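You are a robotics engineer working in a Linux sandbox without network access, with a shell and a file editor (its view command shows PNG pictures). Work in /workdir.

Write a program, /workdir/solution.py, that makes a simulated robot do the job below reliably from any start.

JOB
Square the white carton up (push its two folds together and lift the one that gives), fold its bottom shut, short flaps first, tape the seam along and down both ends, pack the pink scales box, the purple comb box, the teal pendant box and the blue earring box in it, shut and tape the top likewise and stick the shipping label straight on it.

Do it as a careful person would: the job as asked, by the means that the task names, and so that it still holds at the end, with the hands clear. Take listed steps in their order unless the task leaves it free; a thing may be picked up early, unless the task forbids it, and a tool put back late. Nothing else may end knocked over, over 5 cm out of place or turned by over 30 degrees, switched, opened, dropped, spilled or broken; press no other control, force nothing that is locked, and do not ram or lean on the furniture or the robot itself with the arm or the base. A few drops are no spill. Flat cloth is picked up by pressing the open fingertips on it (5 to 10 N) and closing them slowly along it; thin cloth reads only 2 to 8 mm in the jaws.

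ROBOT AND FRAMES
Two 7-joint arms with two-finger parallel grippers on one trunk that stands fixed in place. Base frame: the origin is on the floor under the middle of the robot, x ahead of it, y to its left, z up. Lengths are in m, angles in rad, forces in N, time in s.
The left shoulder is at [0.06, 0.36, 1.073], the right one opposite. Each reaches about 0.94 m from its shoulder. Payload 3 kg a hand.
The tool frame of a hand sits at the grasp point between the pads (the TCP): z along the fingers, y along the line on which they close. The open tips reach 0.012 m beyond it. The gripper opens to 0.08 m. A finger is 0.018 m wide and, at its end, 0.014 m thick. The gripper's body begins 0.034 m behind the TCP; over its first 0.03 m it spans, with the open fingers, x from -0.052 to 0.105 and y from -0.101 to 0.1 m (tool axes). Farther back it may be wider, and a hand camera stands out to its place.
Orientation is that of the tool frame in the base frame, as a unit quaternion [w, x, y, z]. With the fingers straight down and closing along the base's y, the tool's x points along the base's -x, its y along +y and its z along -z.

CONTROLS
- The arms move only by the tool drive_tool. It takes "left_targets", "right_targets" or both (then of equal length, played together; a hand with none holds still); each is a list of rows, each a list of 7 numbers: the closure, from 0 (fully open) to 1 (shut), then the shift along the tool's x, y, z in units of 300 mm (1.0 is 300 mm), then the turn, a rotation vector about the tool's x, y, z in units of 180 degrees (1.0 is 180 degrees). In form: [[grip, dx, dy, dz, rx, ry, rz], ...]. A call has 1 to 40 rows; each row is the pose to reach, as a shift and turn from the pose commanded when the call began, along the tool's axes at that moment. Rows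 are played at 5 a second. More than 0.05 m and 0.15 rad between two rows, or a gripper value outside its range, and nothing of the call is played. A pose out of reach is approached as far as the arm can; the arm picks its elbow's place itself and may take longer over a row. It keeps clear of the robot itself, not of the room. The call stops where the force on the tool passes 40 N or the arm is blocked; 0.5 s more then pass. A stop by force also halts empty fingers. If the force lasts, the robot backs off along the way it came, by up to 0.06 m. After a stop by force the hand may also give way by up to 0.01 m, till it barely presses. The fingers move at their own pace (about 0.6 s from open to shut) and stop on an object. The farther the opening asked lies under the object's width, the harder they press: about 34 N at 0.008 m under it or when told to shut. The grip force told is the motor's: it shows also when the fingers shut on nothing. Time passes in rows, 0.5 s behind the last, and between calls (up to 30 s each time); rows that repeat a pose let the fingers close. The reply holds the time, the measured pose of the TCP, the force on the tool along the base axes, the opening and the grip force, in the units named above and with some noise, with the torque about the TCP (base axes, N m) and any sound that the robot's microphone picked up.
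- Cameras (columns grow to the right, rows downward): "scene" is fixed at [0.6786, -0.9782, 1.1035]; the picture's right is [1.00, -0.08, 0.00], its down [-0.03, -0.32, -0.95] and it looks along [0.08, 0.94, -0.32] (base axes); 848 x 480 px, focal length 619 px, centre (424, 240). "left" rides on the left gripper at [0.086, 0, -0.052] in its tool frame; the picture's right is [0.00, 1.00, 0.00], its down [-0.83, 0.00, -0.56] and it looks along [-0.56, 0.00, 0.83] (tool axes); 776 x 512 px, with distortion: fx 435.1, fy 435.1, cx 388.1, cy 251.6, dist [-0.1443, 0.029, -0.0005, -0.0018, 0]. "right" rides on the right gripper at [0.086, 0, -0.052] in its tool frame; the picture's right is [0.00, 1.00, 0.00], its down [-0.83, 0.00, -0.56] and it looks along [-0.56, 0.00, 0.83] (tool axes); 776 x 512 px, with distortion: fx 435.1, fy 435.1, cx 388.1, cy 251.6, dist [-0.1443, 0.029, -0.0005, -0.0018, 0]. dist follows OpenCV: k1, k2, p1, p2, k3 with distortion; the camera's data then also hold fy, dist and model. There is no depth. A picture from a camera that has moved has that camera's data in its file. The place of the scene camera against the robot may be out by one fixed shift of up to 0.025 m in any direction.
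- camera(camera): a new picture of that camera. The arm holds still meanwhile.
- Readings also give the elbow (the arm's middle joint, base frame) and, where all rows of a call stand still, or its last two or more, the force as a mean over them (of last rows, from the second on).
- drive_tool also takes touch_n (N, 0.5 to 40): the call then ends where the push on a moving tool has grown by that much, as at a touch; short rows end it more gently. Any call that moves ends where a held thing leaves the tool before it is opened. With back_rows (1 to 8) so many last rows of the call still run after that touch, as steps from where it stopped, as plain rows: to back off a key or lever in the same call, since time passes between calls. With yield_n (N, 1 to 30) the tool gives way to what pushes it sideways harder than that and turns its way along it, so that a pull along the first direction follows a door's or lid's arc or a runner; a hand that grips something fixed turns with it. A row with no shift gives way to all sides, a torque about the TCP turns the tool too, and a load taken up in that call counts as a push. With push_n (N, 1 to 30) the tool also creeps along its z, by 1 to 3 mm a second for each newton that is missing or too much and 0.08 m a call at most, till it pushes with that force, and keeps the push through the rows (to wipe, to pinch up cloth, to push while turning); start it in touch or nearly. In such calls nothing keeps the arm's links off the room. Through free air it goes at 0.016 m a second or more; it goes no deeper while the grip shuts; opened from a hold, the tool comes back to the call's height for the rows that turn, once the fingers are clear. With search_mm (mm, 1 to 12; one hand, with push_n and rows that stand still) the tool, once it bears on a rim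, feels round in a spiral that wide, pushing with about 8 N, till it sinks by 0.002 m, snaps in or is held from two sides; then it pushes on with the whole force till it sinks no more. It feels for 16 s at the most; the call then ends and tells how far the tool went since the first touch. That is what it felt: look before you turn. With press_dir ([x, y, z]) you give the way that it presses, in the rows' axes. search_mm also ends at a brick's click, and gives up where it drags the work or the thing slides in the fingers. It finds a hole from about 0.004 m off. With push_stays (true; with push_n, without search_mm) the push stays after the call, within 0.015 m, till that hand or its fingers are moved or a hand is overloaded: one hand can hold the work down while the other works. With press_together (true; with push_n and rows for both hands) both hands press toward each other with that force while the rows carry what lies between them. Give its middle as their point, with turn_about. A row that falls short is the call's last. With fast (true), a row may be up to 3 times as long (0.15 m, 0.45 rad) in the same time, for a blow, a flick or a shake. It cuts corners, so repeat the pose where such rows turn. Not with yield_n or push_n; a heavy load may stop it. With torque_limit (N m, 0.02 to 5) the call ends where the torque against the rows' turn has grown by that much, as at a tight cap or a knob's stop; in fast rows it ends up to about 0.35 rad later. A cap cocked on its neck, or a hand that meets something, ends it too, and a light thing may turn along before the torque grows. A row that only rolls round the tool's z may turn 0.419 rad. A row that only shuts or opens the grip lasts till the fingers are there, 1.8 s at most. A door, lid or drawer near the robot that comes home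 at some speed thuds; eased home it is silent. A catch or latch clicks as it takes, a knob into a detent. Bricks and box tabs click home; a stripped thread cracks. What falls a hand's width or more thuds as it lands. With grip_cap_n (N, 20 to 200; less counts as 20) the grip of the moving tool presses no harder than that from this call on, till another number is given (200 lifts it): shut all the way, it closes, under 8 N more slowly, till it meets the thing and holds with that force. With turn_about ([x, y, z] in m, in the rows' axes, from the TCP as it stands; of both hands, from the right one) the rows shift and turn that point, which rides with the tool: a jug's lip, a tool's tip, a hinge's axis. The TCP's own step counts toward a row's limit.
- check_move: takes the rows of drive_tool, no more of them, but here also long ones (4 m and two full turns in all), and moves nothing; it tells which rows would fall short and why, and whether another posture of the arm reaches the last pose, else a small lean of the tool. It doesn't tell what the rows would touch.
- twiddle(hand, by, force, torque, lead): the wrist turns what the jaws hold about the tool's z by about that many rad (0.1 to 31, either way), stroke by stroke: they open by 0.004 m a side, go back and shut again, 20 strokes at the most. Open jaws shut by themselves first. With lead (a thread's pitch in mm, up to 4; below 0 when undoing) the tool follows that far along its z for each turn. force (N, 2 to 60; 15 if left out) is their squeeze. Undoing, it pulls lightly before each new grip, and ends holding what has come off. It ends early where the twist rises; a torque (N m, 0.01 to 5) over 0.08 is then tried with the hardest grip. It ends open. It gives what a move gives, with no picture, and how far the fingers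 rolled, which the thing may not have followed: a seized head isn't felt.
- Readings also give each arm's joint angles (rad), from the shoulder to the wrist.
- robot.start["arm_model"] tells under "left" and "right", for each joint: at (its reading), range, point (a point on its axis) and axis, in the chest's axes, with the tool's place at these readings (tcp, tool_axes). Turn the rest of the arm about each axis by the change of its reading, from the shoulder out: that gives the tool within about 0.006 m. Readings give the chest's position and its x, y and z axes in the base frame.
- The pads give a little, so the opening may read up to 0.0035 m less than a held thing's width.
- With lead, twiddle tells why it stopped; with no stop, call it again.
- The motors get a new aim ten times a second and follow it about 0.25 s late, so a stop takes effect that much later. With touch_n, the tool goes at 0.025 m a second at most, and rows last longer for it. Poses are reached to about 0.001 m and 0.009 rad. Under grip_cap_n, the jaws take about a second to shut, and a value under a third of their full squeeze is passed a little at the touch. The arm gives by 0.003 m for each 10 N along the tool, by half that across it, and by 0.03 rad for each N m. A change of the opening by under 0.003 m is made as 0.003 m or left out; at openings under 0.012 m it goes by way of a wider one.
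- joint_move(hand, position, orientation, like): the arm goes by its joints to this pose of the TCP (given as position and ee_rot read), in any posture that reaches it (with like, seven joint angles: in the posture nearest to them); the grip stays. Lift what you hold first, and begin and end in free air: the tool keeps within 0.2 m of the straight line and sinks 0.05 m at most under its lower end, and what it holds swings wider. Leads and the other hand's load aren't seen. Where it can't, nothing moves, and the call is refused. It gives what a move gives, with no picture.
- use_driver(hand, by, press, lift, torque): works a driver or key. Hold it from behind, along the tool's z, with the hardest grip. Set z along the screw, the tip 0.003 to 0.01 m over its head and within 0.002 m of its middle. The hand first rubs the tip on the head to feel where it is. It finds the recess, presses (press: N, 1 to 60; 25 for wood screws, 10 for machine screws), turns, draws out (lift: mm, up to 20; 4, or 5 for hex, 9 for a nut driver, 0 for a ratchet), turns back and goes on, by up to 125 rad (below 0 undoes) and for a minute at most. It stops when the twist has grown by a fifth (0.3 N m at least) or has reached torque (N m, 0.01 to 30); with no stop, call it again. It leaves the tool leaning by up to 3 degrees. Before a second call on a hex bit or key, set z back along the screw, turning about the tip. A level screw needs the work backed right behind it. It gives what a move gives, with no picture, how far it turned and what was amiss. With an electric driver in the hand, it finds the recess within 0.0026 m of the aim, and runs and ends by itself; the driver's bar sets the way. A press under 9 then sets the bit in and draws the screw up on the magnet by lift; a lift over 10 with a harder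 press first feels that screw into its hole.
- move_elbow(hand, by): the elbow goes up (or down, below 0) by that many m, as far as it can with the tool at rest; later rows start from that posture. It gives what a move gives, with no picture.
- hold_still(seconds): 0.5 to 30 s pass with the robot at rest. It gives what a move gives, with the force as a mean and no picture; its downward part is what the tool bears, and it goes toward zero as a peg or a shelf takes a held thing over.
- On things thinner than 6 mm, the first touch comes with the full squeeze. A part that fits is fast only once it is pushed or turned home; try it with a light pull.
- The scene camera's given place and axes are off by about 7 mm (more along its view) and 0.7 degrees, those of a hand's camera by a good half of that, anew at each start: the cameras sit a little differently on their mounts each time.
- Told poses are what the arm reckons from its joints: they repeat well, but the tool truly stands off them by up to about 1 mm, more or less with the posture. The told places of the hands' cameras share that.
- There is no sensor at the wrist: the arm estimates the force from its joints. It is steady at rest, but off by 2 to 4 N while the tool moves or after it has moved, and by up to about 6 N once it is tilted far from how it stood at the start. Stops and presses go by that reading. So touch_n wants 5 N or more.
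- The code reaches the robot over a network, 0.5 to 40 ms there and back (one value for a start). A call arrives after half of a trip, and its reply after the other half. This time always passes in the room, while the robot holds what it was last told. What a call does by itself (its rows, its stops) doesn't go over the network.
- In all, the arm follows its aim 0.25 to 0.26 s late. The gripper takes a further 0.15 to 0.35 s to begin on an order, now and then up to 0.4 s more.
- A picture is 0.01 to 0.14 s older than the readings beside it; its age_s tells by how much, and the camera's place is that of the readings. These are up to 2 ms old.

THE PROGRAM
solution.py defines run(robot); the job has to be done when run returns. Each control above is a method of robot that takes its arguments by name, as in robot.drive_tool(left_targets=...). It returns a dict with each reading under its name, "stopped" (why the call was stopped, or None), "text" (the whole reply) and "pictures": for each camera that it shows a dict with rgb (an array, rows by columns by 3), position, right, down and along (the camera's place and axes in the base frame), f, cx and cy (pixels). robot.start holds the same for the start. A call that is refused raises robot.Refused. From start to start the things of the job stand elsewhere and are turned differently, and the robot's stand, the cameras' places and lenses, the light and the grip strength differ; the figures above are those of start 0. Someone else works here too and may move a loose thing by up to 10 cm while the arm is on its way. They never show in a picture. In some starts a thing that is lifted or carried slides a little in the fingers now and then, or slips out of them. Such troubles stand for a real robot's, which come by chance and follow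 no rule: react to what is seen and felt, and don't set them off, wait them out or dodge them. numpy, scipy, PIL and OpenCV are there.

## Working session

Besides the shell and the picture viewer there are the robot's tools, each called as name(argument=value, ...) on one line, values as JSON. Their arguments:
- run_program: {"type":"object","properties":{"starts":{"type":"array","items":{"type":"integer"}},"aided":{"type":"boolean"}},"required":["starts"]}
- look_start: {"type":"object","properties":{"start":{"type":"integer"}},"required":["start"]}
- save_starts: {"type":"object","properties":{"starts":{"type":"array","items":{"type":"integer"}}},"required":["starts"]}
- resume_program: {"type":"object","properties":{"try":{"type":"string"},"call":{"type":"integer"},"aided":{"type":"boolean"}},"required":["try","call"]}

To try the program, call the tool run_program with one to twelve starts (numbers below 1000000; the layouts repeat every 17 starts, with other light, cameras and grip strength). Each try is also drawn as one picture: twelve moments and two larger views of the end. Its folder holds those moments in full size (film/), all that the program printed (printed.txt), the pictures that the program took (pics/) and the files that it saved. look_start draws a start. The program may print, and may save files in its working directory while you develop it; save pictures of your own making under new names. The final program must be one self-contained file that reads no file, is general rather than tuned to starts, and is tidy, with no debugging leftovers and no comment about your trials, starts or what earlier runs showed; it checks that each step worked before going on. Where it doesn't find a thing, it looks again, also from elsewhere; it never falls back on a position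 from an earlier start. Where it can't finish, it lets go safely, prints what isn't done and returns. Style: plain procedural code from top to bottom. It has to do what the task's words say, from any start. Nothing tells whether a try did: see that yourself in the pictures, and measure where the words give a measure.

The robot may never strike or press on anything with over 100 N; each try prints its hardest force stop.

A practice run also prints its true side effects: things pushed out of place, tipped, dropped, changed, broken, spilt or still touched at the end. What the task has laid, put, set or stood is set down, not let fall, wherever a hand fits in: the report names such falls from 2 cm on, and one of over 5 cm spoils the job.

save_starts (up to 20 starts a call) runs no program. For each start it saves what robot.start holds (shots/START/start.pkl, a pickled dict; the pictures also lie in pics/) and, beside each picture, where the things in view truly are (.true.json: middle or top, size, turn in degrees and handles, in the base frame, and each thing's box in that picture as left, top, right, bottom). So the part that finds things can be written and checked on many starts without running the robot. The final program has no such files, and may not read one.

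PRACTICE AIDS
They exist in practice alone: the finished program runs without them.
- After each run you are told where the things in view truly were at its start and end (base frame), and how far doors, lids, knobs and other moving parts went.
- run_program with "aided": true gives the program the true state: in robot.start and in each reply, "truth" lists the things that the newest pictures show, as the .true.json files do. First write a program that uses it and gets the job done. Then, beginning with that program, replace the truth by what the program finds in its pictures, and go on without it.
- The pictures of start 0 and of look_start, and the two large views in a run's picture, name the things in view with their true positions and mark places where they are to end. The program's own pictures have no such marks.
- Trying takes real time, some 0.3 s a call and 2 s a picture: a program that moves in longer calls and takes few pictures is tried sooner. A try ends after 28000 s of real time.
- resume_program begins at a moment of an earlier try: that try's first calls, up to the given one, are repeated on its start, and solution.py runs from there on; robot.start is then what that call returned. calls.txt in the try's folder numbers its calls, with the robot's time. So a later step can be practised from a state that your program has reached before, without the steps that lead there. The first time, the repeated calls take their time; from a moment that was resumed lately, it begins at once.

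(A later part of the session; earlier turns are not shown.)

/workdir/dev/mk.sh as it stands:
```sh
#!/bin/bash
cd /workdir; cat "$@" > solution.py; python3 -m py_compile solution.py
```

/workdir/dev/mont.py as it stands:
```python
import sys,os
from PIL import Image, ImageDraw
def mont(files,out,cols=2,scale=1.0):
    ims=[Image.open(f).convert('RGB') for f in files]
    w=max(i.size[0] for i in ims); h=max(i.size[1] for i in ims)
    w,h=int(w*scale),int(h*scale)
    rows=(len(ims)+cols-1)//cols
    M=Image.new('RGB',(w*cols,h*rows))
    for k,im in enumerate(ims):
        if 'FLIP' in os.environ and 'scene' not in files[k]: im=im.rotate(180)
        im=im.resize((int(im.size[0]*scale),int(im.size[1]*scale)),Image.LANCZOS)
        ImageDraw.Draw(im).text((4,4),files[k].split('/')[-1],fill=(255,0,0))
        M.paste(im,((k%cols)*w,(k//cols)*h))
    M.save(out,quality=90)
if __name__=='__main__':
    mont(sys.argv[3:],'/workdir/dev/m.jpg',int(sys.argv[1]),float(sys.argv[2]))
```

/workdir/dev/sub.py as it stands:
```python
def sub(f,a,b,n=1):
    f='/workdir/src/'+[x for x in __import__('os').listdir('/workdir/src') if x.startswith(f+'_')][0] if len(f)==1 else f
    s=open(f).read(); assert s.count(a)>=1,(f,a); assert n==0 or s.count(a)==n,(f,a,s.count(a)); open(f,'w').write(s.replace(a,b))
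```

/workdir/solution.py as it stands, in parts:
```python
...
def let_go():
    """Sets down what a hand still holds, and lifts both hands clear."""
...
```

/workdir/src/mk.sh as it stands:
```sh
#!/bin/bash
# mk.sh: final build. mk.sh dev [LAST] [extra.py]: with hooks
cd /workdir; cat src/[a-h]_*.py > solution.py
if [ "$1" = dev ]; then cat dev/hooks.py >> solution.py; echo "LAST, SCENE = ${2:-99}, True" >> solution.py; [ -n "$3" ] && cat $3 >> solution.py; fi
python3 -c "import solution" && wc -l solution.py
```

```bash
cd /workdir && src/mk.sh && awk 'length>120' solution.py; cat src/f_carton.py; sed -n '120,200p' src/e_boxes.py
```

```text
1462 solution.py


# ---------------------------------------------------------------- squaring and turning the carton

def at_folds(F, left, right, leans=(8, -12), depths=(0.008, 0.008)):
    """Both hands' poses with the fingers' inner edges, so far from their tips, at points (y, z) over the table."""
    return [at_height(F, TABLE) @ tips([0, *point], axes(side * 90, lean), (0.009, 0, 0.012 - depth))
            for side, point, lean, depth in zip((1, -1), (left, right), leans, depths)]


def squeeze():
    return (force("left")[1] - force("right")[1]) / 2


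def locate_flat():
    y = things["carton"][1, 3]
    travel(1, **{hand: pose([0.6, y + side * 0.19, 1], axes()) for hand, side in SIDE.items()})
    if not see("carton", [look(hand) for hand in HANDS]):
        park("left")
        locate("carton", "right", 1.08)


def lay_out():
    """Slides the flat carton, and any box in its way, so that there is room at both folds and at the work place."""
    fixed, outline = obstacles("gun", "label"), cloud(solids["carton"], 0.02)

    def worth(F):
        hands = np.concatenate([hand_points(T, 0.05) for T in at_folds(F, (0.216, 0.01), (-0.216, 0.01))])
        points = np.concatenate([hands, apply(F, outline)])
        crowding = sum(max(F[1, 3] + 0.3 - things[name][1, 3], 0) for name in BOXES)
        detour = 0.01 * abs(F[1, 3] - WORK[1, 3]) + 0.0005 * abs(yaw_of(F))
        return min(gap(points, fixed), 0.015) - 0.02 * crowding - detour

    for _ in range(4):
        F = things["carton"]
        places = [placed(WORK[0, 3], y, F[2, 3], yaw) for y in np.arange(-0.33, -0.1, 0.005) for yaw in (0, -5, 5)]
        goal = max(places, key=worth)
        clear_boxes([(goal, [-0.145, -0.21, -1], [0.145, 0.212, 0.01]), (goal, [-0.05, 0, -1], [0.05, 0.245, 0.01]),
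                     (WORK, [-0.14, -0.1, 0], [0.24, 0.105, 0.93])])
        if close(F, goal, 0.008, 3):
            return
        grip(0.004, 0.004)
        pair = [tips(apply(F, [-0.02, side * 0.155, 0.011]), rot(Y, -12) @ axes(side * 58)) for side in (1, -1)]
        travel(0.92, left=raised(pair[0], 0.07), right=raised(pair[1], 0.07))
        for hand, T in zip(HANDS, pair):
            move(**{hand: raised(T, 0.008)}, step=0.006, touch_n=8)
            move(**{hand: raised(aims[hand], -0.02)}, step=0.002, touch_n=5)
        pair = [raised(aims[hand], -0.003) for hand in HANDS]
        move_both([pair] + [[between(F, goal, share) @ inv(F) @ T for T in pair] for share in np.linspace(0.1, 1, 10)],
                  step=0.006, turn=0.04, rest=1)
        things["carton"] = goal
        locate_flat()
    raise Trouble("the flat carton could not be laid out")


# While the carton opens, its bottom corner stays on the table and both folds rise. Each line gives:
# the slope of the long and of the short wall, the hands' leans, how far along its wall each hand is,
# how deep below the fingertips each bears, how far the corner has slid, and the slack at each hand.
OPENING = np.array([[0, 0, 8, -12, 0.24, 0.17, 0.008, 0.008, 0, 0],
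                    [0, 20, 8, -12, 0.24, 0.17, 0.008, 0.008, 0, 0],
                    [0, 33, 12, -8, 0.24, 0.17, 0.008, 0.008, 0, 0.001],
                    [15, 40, 25, 8, 0.24, 0.17, 0.008, 0.008, 0.015, 0.003],
                    [26, 54, 38, 15, 0.24, 0.17, 0.008, 0.008, 0.05, 0.002],
                    [34, 66, 52, 25, 0.24, 0.17, 0.008, 0.008, 0.09, 0.003],
                    [45, 72, 65, 40, 0.235, 0.17, 0.004, 0.004, 0.13, 0.004],
                    [57, 75, 75, 58, 0.225, 0.165, 0, 0, 0.13, 0.004],
                    [68, 45, 78, 58, 0.225, 0.165, 0, 0, 0.13, 0.004],
                    [70, 20, 78, 52, 0.225, 0.165, 0, 0, 0.13, 0.004]])


def heading(degrees):
    return np.array([np.cos(np.radians(degrees)), np.sin(np.radians(degrees))])


def open_tube(F, half):
    """Opens the carton at F past square and leaves it lying. The fingers press both folds, half from its middle.

    Returns False if it stays flat.
    """
    def pair(long, short, left_lean, right_lean, left, right, left_depth, right_depth, slid, slack):
        corner = np.array([half - 0.24 + slid, 0.009])
        return at_folds(F, corner + left * heading(long) + [slack, 0],
                        corner + (right + 2 * half - 0.41) * heading(180 - short) - [slack, 0],
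                        (left_lean, right_lean), (left_depth, right_depth))

    def follow(lines):
        move_both([pair(*line) for a, b in zip(lines, lines[1:]) for line in np.linspace(a, b, 13)[1:]], rest=2)

    def upright(slope, slack):
        left = np.array([half - 0.106, 0.009]) + 0.225 * heading(slope)
        return at_folds(F, left, left + (0.1775 + slack) * heading(slope + 90), (85, 85), (0, 0))

    before = squeeze()
    follow(OPENING[:3])
    if squeeze() > before + 6:
        follow(OPENING[2::-1])
        move(*at_folds(F, (0.215, 0.012), (-0.215, 0.012)), step=0.004)
        return False
    follow(OPENING[2:8])
    inward, before = 0.0015 * unit(aims["right"][:3, 3] - aims["left"][:3, 3]), squeeze()
    for _ in range(8):
        move(pose(inward) @ aims["left"], pose(-inward) @ aims["right"], rest=2)
        if squeeze() > before + 6:
            break
    ask("hold_still", seconds=4)  # the creases take a set
    follow(OPENING[7:])
    move(right=pose(-0.03 * Y) @ aims["right"], step=0.005)
    move(right=upright(90, 0.03)[1])
    move(left=[upright(slope, 0)[0] for slope in np.linspace(70, 90, 11)], rest=2)
    move(right=upright(90, -0.001)[1], step=0.005, rest=2)
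    move(*(pose(0.03 * side * Y) @ aims[hand] for hand, side in SIDE.items()), step=0.005, rest=2)
    shape_carton("lying", F @ pose([0, half - 0.1945, 0]))
    return True


def press_folds():
    """Brings the fingers against both folds of the flat carton. Returns its pose and half their distance."""
    for _ in range(4):
        lay_out()
        F = things["carton"]
        grip(0.05, 0.05)
        left, right = at_folds(F, (0.215, 0.07), (-0.215, 0.07))
        tuck_elbow(left)
        travel(0.95, left=left, right=right)
        see("carton", [look(hand) for hand in HANDS])
        if close(F, things["carton"], 0.012, 4):
            if not (move(*at_folds(F, (0.215, 0.025), (-0.215, 0.025)), step=0.015, touch_n=8)
                    or move(*at_folds(F, (0.215, 0.01), (-0.215, 0.01)), step=0.004, rest=2, touch_n=8)):
                for half in np.arange(0.209, 0.194, -0.002):
                    move(*at_folds(F, (half, 0.01), (-half, 0.01)), rest=2)
                    if squeeze() > 7:
                        return F, half
        locate_flat()
    raise Trouble("the fingers do not meet the carton's folds")


def square_up():
    if not any(open_tube(*press_folds()) for _ in range(4)):
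        raise Trouble("neither fold gives")
    locate_carton(np.linspace(-0.24, 0.24, 7))  # lying on a short wall, it sags to either side
    carry_carton("standing", WORK, 90, (0.05, 0), 90, 0.07)


def carry_carton(stage, goal, pitch, hold, lean, opening):
    """Presses the long walls between both hands and moves the carton to goal, just over the table, pitching it forward.

    stage is what it then is; hold (x, z) and lean say where and how the fingers then bear on it.
    """
    K, corners = things["carton"], cloud([SHAPES[stage]], 1)

    def pair(share, half, lift):
        T = between(K, goal, share) @ pose([0, 0, 0], rot(Y, pitch * (share - 1)))
        T = raised(T, TABLE + lift - apply(T, corners)[:, 2].min())
        return [T @ tips([hold[0], side * half, hold[1]], axes(side * 90, lean), (0.009 * (lean < 90), 0, 0.012))
                for side in (1, -1)]

    grip(opening, opening)
    move_both([pair(0, 0.16, 0.05), pair(0, 0.15, 0)])
    move(*pair(0, 0.096, 0), step=0.008, rest=2)
    before = squeeze()
    for half in np.arange(0.087, 0.0785, -0.001):
        move(*pair(0, half, 0.003), step=0.002, rest=2)
        if squeeze() > before + 7:
            break
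    else:
        raise Trouble("the fingers do not meet the carton's walls")
    move_both([pair(share, half, 0.013 if pitch else 0.005) for share in np.linspace(0, 1, 25)], step=0.012, rest=2)
    move(*pair(1, half, 0.002), step=0.003, rest=1)
    move(*pair(1, 0.11, 0.002), step=0.005, rest=1)
    move(*pair(1, 0.15, 0.05))
    shape_carton(stage, goal)


def true_up(stage):
    """Finds the carton and, where need be, moves it back to the work place. Returns its pose."""
    for _ in range(4):
        K = locate_carton()
        if close(at_height(K, 0), WORK, 0.008, 2.5):
            return K
        carry_carton(stage, WORK, 0, (np.clip(WORK[0, 3] + 0.015 - K[0, 3], -0.07, 0), 0.044), 77, 0.07)
    raise Trouble("the carton does not stay in its place")


def turn_over():
    shape_carton("bottom up", things["carton"])
    locate_carton()
    carry_carton("on end", pose(0.055 * X) @ WORK, 90, (0.02, 0.015), 90, 0.03)
    locate_carton()
    carry_carton("open", WORK, 90, (0.022, 0.044), 77, 0.07)


# ---------------------------------------------------------------- folding

def fold_short_flaps(C):
    """Bends both end flaps far in, so that they stay flat, each with one finger. C lies between the creases."""
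    def pair(inward, z, lean, pitch):
        return [C @ tips([end * (0.1218 - inward), 0, z], rot(Y, -pitch * (end > 0)) @ axes(-90 * end, lean),
                         (0, -0.054, 0.012)) for end in (-1, 1)]

    grip(0.08, 0.08)
    move(C @ pose([-0.18, 0.15, 0.15], axes(90, 30)), C @ pose([0.12, -0.16, 0.15], axes(-90, 30)))
    move(*pair(-0.015, 0.115, 20, 25))
    move(*pair(-0.015, 0.072, 20, 22), step=0.01)
    move_both([pair(0.005, 0.072, 20, 20), pair(0.02, 0.069, 20, 18), pair(0.032, 0.062, 20, 16),
               pair(0.042, 0.045, 20, 14), pair(0.042, 0.02, 18, 10)], step=0.005, rest=1)
    blocked = move_both([pair(0.04, 0, 16, 5), pair(0.038, -0.036, 15, 0), pair(0.028, -0.037, 15, 0)],
                        step=0.003, touch_n=25)
    ask("hold_still", seconds=3)  # the creases take a set
    move_both([pair(0.038, -0.025, 15, 0), pair(0.04, 0.02, 16, 5), pair(0.042, 0.1, 20, 12)], step=0.008)
    move(C @ pose([-0.15, 0.14, 0.13], axes(90, 40)), C @ pose([0.1, -0.14, 0.13], axes(-90, 40)))
    return not blocked


def fold_long_flaps(C):
    """Bends both long flaps down flat and lets them spring back half way. False if they jam."""
    def pair(angle, off):
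        radius, lean = 0.065 - angle * 0.0001, 65 - 0.1 * max(angle - 45, 0)
        y, z = [0.0868, 0.001] + radius * heading(90 + angle) + (0.0108 + off) * heading(angle)
        return [C @ tips([-0.025 * side, side * y, z], axes(side * 90, lean), (0, 0, 0.005)) for side in (1, -1)]

    grip(0.05, 0.05)
    move_both([pair(0, 0.03), pair(0, 0.008)], rest=1)
    reached = 0
    for angle in (45, 90):
        if move_both([pair(a, 0) for a in np.linspace(reached, angle, 12)], rest=3, touch_n=20):
            break
        reached = angle
    move_both([pair(a, 0.003) for a in np.linspace(reached, 0, 12)])
    return reached == 90


def spread_long_flaps(C):
    """Bends both long flaps back upright, so that the hands fit between them again."""
    grip(0.02, 0.02)
    for y, z, step in ((0.13, 0.15, 0.04), (0.045, 0.12, 0.04), (0.045, 0.068, 0.01), (0.09, 0.068, 0.005),
                       (0.075, 0.15, 0.01)):
        move(*(C @ tips([-0.03 * side, side * y, z], axes(side * 90, 35)) for side in (1, -1)), step=step, rest=2)


def fold_flaps(stage):
    for attempt in range(3):
        if attempt:
            spread_long_flaps(raised(true_up(stage), 0.0505))
        C = raised(true_up(stage), 0.0505)
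        if fold_short_flaps(C) and fold_long_flaps(C):
            return
    raise Trouble("the flaps do not fold down")
        if box_gap(name, keep_out) > 0:
            return
        drag_box(*next_drag(name, keep_out, False))
    raise Trouble("the boxes are in the carton's way")


def pick_box(name):
    view = locate(name, "left")
    for other in other_boxes(name):
        see(other, [view])
    for _ in range(10):
        grasp = box_grasp(name, things[name], others(name))
        if grasp is None:
            drag_box(*next_drag(name, [], True))
            continue
        before = things[name]
        grip(left=BOXES[name][1] + 0.016)
        if not hover(name, "left", raised(grasp, 0.045), CARRY):
            continue
        grasp = things[name] @ inv(before) @ grasp
        move(left=raised(grasp, 0.035))
        if not move(left=grasp, step=0.004, rest=1, touch_n=6):
            grip(left=0, grip_cap_n=20)
            if abs(width("left") - BOXES[name][1]) < 0.007:
                return
            grip(left=0.07)
        locate(name, "left")
    raise Trouble(f"the {name} box could not be grasped")


def stow_box(name):
    """Sets the held box on the stack in the carton. Down on the carton's floor, a tilt keeps the wrist clear."""
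    side, _, bottom, hold = STACK[name]
    tilt = 7 if bottom < 0.01 else 0
    K, R = at_height(things["carton"], TABLE), rot(Y, tilt) @ axes(side * 90)
    place = K @ pose([-0.001 * tilt, side * 0.028, bottom + hold + 0.0004 * tilt], R)
    travel(CARRY, left=at_height(K @ pose(0.028 * Y, R), CARRY))
    for off in (0, -0.006, 0.006, -0.012, 0.012):  # the carton rocks on its seam, so its rim may stand to one side
        entry = pose(side * off * Y) @ place
        move(left=at_height(entry, CARRY - 0.02), rest=1)
        touched = move(left=[at_height(entry, TABLE + 0.12), raised(place, 0.012)], step=0.005, touch_n=9)
        if not touched or aims["left"][2, 3] < TABLE + 0.11:
            break
    else:
        raise Trouble("the hand does not fit into the carton")
    if aims["left"][2, 3] < place[2, 3] + 0.014:
        move(left=at_height(place, TABLE + 0.028), step=0.002, touch_n=5)
    grip(left=BOXES[name][1] + 0.012)
    move(left=at_height(place, CARRY - 0.02), step=0.02)


def in_carton(name):
    """Looks into the open carton from above for a box's colour."""
    K = things["carton"]
    travel(CARRY - 0.02, left=at_height(K, CARRY) @ pose([0, 0, 0], axes(90 * STACK[name][0])))
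    spots = apply(K, cloud([([-0.11, -0.075, 0], [0.11, 0.075, 0])], 0.005))
    return np.nansum(sample(look("left"), name, spots) > 0.5) > 30


def pack_boxes():
    true_up("open")
    park("right")
    for name in BOXES:
        for _ in range(6):
            try:
                pick_box(name)
                stow_box(name)
            except Slipped:
                grip(left=BOXES[name][1] + 0.012)
            things[name] = placed(*aims["left"][:2, 3], TABLE + BOXES[name][2] / 2)
            if in_carton(name):
                break
        else:
            raise Trouble(f"the {name} box could not be packed")
        del things[name]
```

```bash
cd /workdir && cat src/c_vis.py; sed -n '206,372p' src/g_tape.py
```

```text
# ---------------------------------------------------------------- seeing

CAMERA = pose([0.0864, 0, -0.0522], rot(Y, -34.22) @ rot(Z, 90))
# Each hue begins at one colour and is full at another; colours are log(red / green), log(blue / green).
HUES = {"pink": ((0.09, 0.04), (0.23, 0.1)), "purple": ((0.16, 0.12), (0.3, 0.32)),
        "teal": ((0.12, -0.28), (-0.16, -0.19)), "blue": ((0.05, 0.04), (-0.05, 0.19)),
        "brown": ((0.1, -0.2), (0.22, -0.44))}


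def project(view, points):
    """The pixels (column, row) of points in the base frame; NaN behind the camera or far outside."""
    p = (points - view["eye"][:3, 3]) @ view["eye"][:3, :3]
    depth = np.where(p[..., 2] > 0.01, p[..., 2], np.nan)
    x, y = p[..., 0] / depth, p[..., 1] / depth
    r2 = x * x + y * y
    k1, k2, p1, p2, k3 = view["dist"]
    k = np.where(r2 < 2.0, 1 + r2 * (k1 + r2 * (k2 + r2 * k3)), np.nan)
    return (view["cx"] + view["f"] * (x * k + 2 * p1 * x * y + p2 * (r2 + 2 * x * x)),
            view["cy"] + view["fy"] * (y * k + 2 * p2 * x * y + p1 * (r2 + 2 * y * y)))


def sample(view, layer, points):
    """A layer's values at the points; NaN outside the picture and behind the fingers."""
    u, v = np.nan_to_num(project(view, points), nan=-9.0)
    return map_coordinates(view[layer], [v, u], order=1, cval=np.nan)


def make_view(picture, opening, camera):
    """Turns a hand camera's picture into one layer per colour. The fingers' grey, as first seen, is the white."""
    view = {k: picture[k] for k in ("f", "fy", "cx", "cy", "dist")}
    told = pose(picture["position"], np.column_stack([picture[k] for k in ("right", "down", "along")]))
    view["tool"] = tool = told @ inv(CAMERA)
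    view["eye"] = tool @ camera["mount"] @ CAMERA
    r, g, b = np.log(cv2.GaussianBlur(picture["rgb"].astype(np.float32), (0, 0), 0.8) + 4).transpose(2, 0, 1)
    view.update(red=r - g, yellow=b - g, light=g)
    greys = apply(tool, [[0.0096, side * (opening / 2 + y), z] for side in (1, -1)
                         for y in (0.0105, 0.0115, 0.0125) for z in (-0.003, 0, 0.003)])
    u, v, light = (view[k] - camera.setdefault(k, np.nanmedian(sample(view, k, greys)))
                   for k in ("red", "yellow", "light"))
    fingers = np.zeros(g.shape, np.uint8)
    for side in (1, -1):
        corners = [[x, side * (opening / 2 + y), z] for x in (-0.011, 0.012)
                   for y, z in ((-0.002, 0.012), (0.016, 0.012), (-0.002, -0.04), (0.032, -0.03))]
        pixels = np.column_stack(project(view, apply(tool, corners)))
        cv2.fillConvexPoly(fingers, cv2.convexHull(np.int32(pixels[np.isfinite(pixels[:, 0])])), 1)
    hidden = np.where(fingers > 0, np.nan, 0)
    grey = np.clip(2 - np.hypot(u - 0.03, v + 0.04) / 0.1, 0, 1)
    view["pad"] = np.clip(np.median(g) + 0.3 - g, 0, 1)
    view["black"] = np.clip(-0.3 - light, 0, 0.7) / 0.7 + hidden
    view["white"] = grey * np.clip(light + 1.9, 0, 0.7) / 0.7 + hidden
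    view["paper"] = grey * np.clip(light + 0.7, 0, 0.7) / 0.7 + hidden
    for name, (begin, full) in HUES.items():
        (a, b), du, dv = np.subtract(full, begin), u - begin[0], v - begin[1]
        view[name] = np.clip((du * a + dv * b - 1.5 * abs(du * b - dv * a)) / (a * a + b * b), 0, 1) + hidden
    return view


def prism(colour, corners, bottom, top, spacing=0.008):
    """An upright prism as points on its edges, each with the normals of the two faces that meet there."""
    a = np.array([[x, y, 0.0] for x, y in corners])
    b = np.roll(a, -1, axis=0)
    normals = [unit(np.cross(q - p, Z)) for p, q in zip(a, b)]
    points = []
    for i, (p, q) in enumerate(zip(a, b)):
        for start, end, other in ((p + top * Z, q + top * Z, Z), (p + bottom * Z, q + bottom * Z, -Z),
                                  (p + bottom * Z, p + top * Z, normals[i - 1])):
            n = round(norm(end - start) / spacing)
            points += [(start + (k + 0.5) / n * (end - start), normals[i], other) for k in range(n)]
    return (colour, *np.array(points).transpose(1, 0, 2))


def block(colour, size, middle=(0, 0, 0), spacing=0.008):
    (x, y, z), (a, b, c) = middle, np.asarray(size) / 2
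    return prism(colour, [(x - a, y - b), (x + a, y - b), (x + a, y + b), (x - a, y + b)], z - c, z + c, spacing)


def drum(colour, x, y, radius, bottom, top):
    angles = np.linspace(0, 2 * np.pi, 20, endpoint=False)
    return prism(colour, np.column_stack([x + radius * np.cos(angles), y + radius * np.sin(angles)]), bottom, top,
                 min(0.008, radius / 2))


def contrast(views, model, poses, reach):
    """For each pose, from 0 to 1: how much of the model's colour ends just at its outline."""
    R, t = poses[:, :3, :3], poses[:, None, :3, 3]
    total = seen = outline = 0
    for view in views:
        eye = (view["eye"][:3, 3] - t) @ R
        for colour, points, first, second in model:
            rim = (((eye - points) * first).sum(2) > 0) != (((eye - points) * second).sum(2) > 0)
            out = reach * (first + second) / (1 + (first * second).sum(1, keepdims=True))
            inside, outside = (sample(view, colour, p @ R.transpose(0, 2, 1) + t) for p in (points - out, points + out))
            valid = rim & np.isfinite(inside - outside)
            total = total + np.where(valid, inside - outside, 0).sum(1)
            seen, outline = seen + valid.sum(1), outline + rim.sum(1)
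    return total / np.maximum(seen, 0.6 * outline / len(views))


def refine(views, model, T, reach, free=(0, 1, 5)):
    """The pose near T whose outline fits best, and how well. free: shifts along and turns about T's axes."""
    lever = max(norm(part[1], axis=1).max() for part in model)

    def moved(values):
        change = np.zeros(6)
        change[list(free)] = values
        return T @ pose(change[:3], Rotation.from_rotvec(change[3:] / lever).as_matrix())

    fine = max(0.0003, 0.003 * min(norm(view["eye"][:3, 3] - T[:3, 3]) for view in views))
    best = np.zeros(len(free))
    for reach in np.geomspace(reach, fine, 4):
        simplex = best + reach * np.vstack([np.zeros(len(free)), np.eye(len(free))])
        best = minimize(lambda v: -sum(contrast(views, model, moved(v)[None], reach * s)[0] for s in (0.5, 1)), best,
                        method="Nelder-Mead",
                        options=dict(initial_simplex=simplex, xatol=reach / 12, fatol=1, maxfev=60 * len(free))).x
    return moved(best), contrast(views, model, moved(best)[None], max(2 * fine, 0.002))[0]


def best_of(fits):
    return max(fits, key=lambda fit: fit[1])


def search(views, model, middle, radius, yaws, step):
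    """The best upright pose of the model within radius of middle, and how well it fits."""
    colour, points = model[0][:2]
    anchor = points.mean(0)
    offsets = np.arange(-radius, radius + 1e-6, step)
    spots = np.array([middle + x * X + y * Y + anchor[2] * Z for x in offsets for y in offsets])
    patch = np.array([[x, y, 0] for x in (-1, 0, 1) for y in (-1, 0, 1)]) * step * 1.5
    filled = np.max([np.nan_to_num(sample(view, colour, spots[:, None] + patch)).mean(1) for view in views], axis=0)
    spots = spots[(filled > 0.3) | (norm((spots - middle)[:, :2], axis=1) < 2 * step)]
    turns = [rot(Z, yaw) for yaw in yaws]
    poses = np.array([pose(spot - R @ anchor, R) for spot in spots for R in turns])
    thinned = [(part[0], *(a[::max(1, len(a) // 80)] for a in part[1:])) for part in model]
    scores = np.concatenate([contrast(views, thinned, poses[i:i + 2000], step) for i in range(0, len(poses), 2000)])
    fits = []
    for _ in range(3):
        T = poses[scores.argmax()]
        fits.append(refine(views, model, T, step))
        scores[(norm(poses[:, :3, 3] - T[:3, 3], axis=1) < 2.5 * step) & (poses[:, :3, 0] @ T[:3, 0] > 0.9)] = -1
    return best_of(fits)


def calibrate(pictures, opening):
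    """Finds how a hand's camera sits on its mount from the edges of the dark finger pads."""
    camera = {"mount": np.eye(4)}
    views = [make_view(picture, opening, camera) for picture in pictures]
    view = dict(views[0], pad=np.min([view["pad"] for view in views], axis=0))
    edges = [(np.multiply([x, opening / 2 + y, z], [1, side, 1]), first, second)
             for side in (1, -1) for k in np.linspace(0, 1, 6)
             for x, y, z, first, second in ((0.0096, 0.003 + 0.004 * k, 0.0094, X, Z),
                                            (-0.008, 0.001 + 0.005 * k, -0.0056, -X, -Z),
                                            (0.0096, 0.0091, 0.012 * k - 0.0046, X, side * Y),
                                            (0.013 * k - 0.0062, 0.0083, -0.0056, -Z, side * Y))]
    pads = [("pad", *np.array(edges).transpose(1, 0, 2))]
    steps = np.arange(-0.0135, 0.014, 0.0015)
    poses = np.array([view["tool"] @ pose([x, y, z]) for x in steps for y in steps for z in steps])
    seen, _ = refine([view], pads, poses[contrast([view], pads, poses, 0.0015).argmax()], 0.0015, (0, 1, 2, 3))
    camera = {"mount": inv(seen) @ view["tool"]}
    make_view(pictures[0], opening, camera)
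    return camera
    return all(np.mean(part > 0.3) > 0.7 for part in tape)


def on_roll(pitch):
    """The pose of the gun that stands on its roll, pitched nose down, from the middle of the roll."""
    return pose([0, 0, 0], rot(Y, pitch) @ rot(X, -90)) @ inv(ROLL)


def find_fallen_gun():
    """Looks from three places for the gun, which may lie on either side or stand on its roll. Returns its pose."""
    views = []
    for x, y in ((0.52, -0.55), (0.55, -0.28), (0.72, -0.3)):
        travel(1.08, right=pose([x, y, 1.08], axes()))
        views.append(look("right"))
    hub, handle = models["gun"]
    roll = drum("brown", *ROLL[:2, 3], 0.053, -0.025, 0.025)
    plate = prism("white", [(-0.036, -0.03), (0.144, -0.062), (0.066, 0.026), (-0.036, 0.026)], -0.029, -0.028)
    ways = [(np.eye(4), [hub, handle]), (pose(-0.002 * Z, rot(Y, -4) @ rot(X, 180)), [handle, plate]),
            *((raised(on_roll(pitch), 0.024), [handle, roll]) for pitch in (-20, 10, 30, 50))]
    fits = []
    for A, parts in ways:
        model = [(colour, apply(A, points), a @ A[:3, :3].T, b @ A[:3, :3].T) for colour, points, a, b in parts]
        T, fit = search(views, model, np.array([0.78, -0.38, TABLE + 0.029]), 0.3, np.arange(-180, 180, 9), 0.008)
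        fits.append((T @ A, fit))
    G, fit = best_of(fits)
    if fit < 0.4:
        raise Trouble("the tape gun is not to be seen")
    return G


def room_for(poses, opening, blocks=()):
    """How much room the right hand has at these poses by the gun. The carton's flaps may stand up."""
    if not all(reachable("right", T) and -100 < np.degrees(to_numbers(T)[5]) < 150 for T in poses):
        return -1
    blocks = [*blocks, *others("gun"), (raised(things["carton"], 0.06), *solids["carton"][0])]
    return min(gap(hand_points(T, opening), blocks) for T in poses)


def roomiest(paths, opening, blocks=()):
    """The first of the right hand's paths with ample room, else the one with the most. Goes to above its start."""
    path, room = best_of((path, min(room_for(path, opening, blocks), 0.025)) for path in paths)
    if room < 0.004:
        raise Trouble("the hand cannot get at the tape gun")
    grip(right=opening)
    travel(1.04, right=raised(path[0], 0.06))
    return path


def ways_out(G):
    """Ways for the roll of the gun at G into the open, where the nose is turned ahead as far as may be."""
    (x, y, z), yaw = (G @ ROLL)[:3, 3], yaw_of(G)
    for turn in (90, 45, 0):
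        yield [placed(x, y, z, yaw), placed(x, -0.5, z, yaw),
               *(placed(0.74, -0.5, z, yaw - share * np.clip(yaw, -turn, turn)) for share in (0, 0.5, 1))]


def slide_gun_out(G):
    """Slides the gun, which lies at G, into the open with two fingertips on its roll."""
    spots = [tips(0.026 * Z, axes(turn, lean), (-0.009 * np.sign(lean), 0, 0.012))
             for lean in (0, -20, 20) for turn in range(0, 360, 15)]
    path = roomiest([[T @ spot for T in way] for way in ways_out(G) for spot in spots], 0.05)
    if move(right=raised(path[0], -0.012), step=0.003, touch_n=5):
        height = aims["right"][2, 3] - 0.005
        move(right=[at_height(T, height) for T in path], step=0.008, turn=0.06, rest=1)


def lay_gun_flat(G):
    """Tips the gun, which stands on its roll at G, onto its plate.

    It is slid into the open by the roll's faces first. Where the hand cannot take these, it is pushed over on the spot.
    """
    middle, edge = placed(*(G @ ROLL)[:3, 3], yaw_of(G)), pose([0, -0.027, -0.053])
    ends = [(G, *solids["gun"][part]) for part in (0, 3)]
    tipping = [edge @ pose(0.003 * Z, rot(X, angle)) @ inv(edge) for angle in (15, 30, 45)]
    grasps = [tips([0, 0, 0], axes(turn, lean), 0.028 * Z) for lean in (0, -20, 20, -40, 40) for turn in (0, 180)]
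    grasps = [grasp for grasp in grasps if gap(hand_points(middle @ grasp, 0.06), ends) > 0.008]
    try:
        path = roomiest([np.array([*way, *way[-1] @ tipping]) @ T for way in ways_out(G) for T in grasps], 0.08)
    except Trouble:
        arc = ((0.062, 0.024), (0.041, 0.024), (0.021, 0.042), (0, 0.053), (-0.03, 0.058))  # level, it would only slide
        path = roomiest([[middle @ tips([x, y, z], axes(turn, lean)) for y, z in arc] for lean in (0, -20, 20)
                         for x in (0, -0.015, 0.015) for turn in range(0, 360, 10)], 0, ends)
    opening = jaws["right"]
    if not move(right=path[0], step=0.005, touch_n=8):
        grip(right=0)
        move(right=path, step=0.004, turn=0.06, rest=5, touch_n=20)
        grip(right=opening)
        move(right=aims["right"] @ pose(-0.07 * Z), step=0.005)


def stand_gun_up(G):
    """Takes the gun, which lies at G with its plate up, by the handle and stands it on its roll."""
    if not move(right=roomiest([[G @ OVER @ FAR_GRIP]], 0.05), step=0.005, touch_n=8):
        grip(right=0)
        standing = placed(0.74, -0.5, TABLE + 0.053, -50) @ on_roll(45) @ OVER @ FAR_GRIP
        way = [tipped_up(pitch) @ FAR_GRIP for pitch in range(0, 91, 10)]
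        move(right=[raised(aims["right"], 0.025), *way, raised(standing, 0.03)], step=0.02, turn=0.09, rest=2)
        move(right=raised(standing, -0.01), step=0.003, touch_n=6)
        grip(right=0.05)
        move(right=aims["right"] @ pose(-0.07 * Z), step=0.01)


def free_gun():
    """Gets the fallen gun to lie so that the hand can take it. False if it cannot."""
    for _ in range(8):
        try:
            park("right")
            grip(right=0.08)
            G = find_fallen_gun()
            if abs(G[2, 2]) < 0.5:
                lay_gun_flat(G)
            elif room_for([G @ GRIP if G[2, 2] > 0 else G @ OVER @ FAR_GRIP], 0.05) < 0.015:
                slide_gun_out(G)
            elif G[2, 2] < 0:
                stand_gun_up(G)
            else:
                things["gun"] = G
                return True
        except Trouble as trouble:
            print(f"The tape gun is not free yet, because {trouble}.")
    return False


def return_gun(home):
    """Lays the gun where it belongs. Where it has slipped from the fingers, finds it and takes it up again."""
    for _ in range(6):
        try:
            grip(right=0)
            if width("right") < 0.015:
                grip(right=0.05)
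                park("left")
                if not free_gun():
                    print("The tape gun is left where it fell.")
                    things.pop("gun", None)
                    return park("right")
                take_gun()
            if aims["right"][2, 2] > -0.9:
                withdraw_gun()
            return put_gun_back(home)
        except Trouble as trouble:
            print(f"The tape gun is not back yet, because {trouble}.")
    raise Trouble("the tape gun could not be laid back")


def tape_seam(stage):
    shape_carton(stage, things["carton"])
    S, home = raised(true_up(stage), 0.0535), None
    for _ in range(8):
        hold_flaps(S)
        take_gun()
        home = things["gun"] if home is None else home
        try:
            lay_tape(S, bring_gun(S))
        except Trouble as trouble:
            print(f"Laying the gun down, because {trouble}.")
        return_gun(home)
        park("left")
        S = raised(true_up(stage), 0.0535)
        if seam_taped(S):
            return
    raise Trouble("the seam could not be taped")


# ---------------------------------------------------------------- the label

def pinching(L, ahead, z, pitch):
    """The left tool's pose with the jaws one above the other, pointing along L's x and pitch degrees down."""
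```

```bash
cd /workdir && PYTHONPATH=dev python3 - <<'E'
from sub import sub
sub('c','return max(fits, key=lambda fit: fit[1])','return max(fits, key=lambda fit: fit[1], default=(None, -1))')
sub('h','''        except Trouble as trouble:
            let_go()''','''        except Exception as trouble:  # whatever went wrong, the hands are to end clear
            let_go()''')
E
src/mk.sh && cp solution.py dev/fallback_110.py && cat dev/fin.sh
```

```text
1462 solution.py
#!/bin/bash
# fin.sh RUN: for each start: top-seam near/far views and the label view
fs=()
for d in /workdir/runs/$1_*; do l=($(ls $d/pics/*.png)); n=${#l[@]}; fs+=(${l[n-8]} ${l[n-7]} ${l[n-1]}); done
python3 /workdir/dev/mont.py ${2:-3} ${3:-0.55} "${fs[@]}"
```

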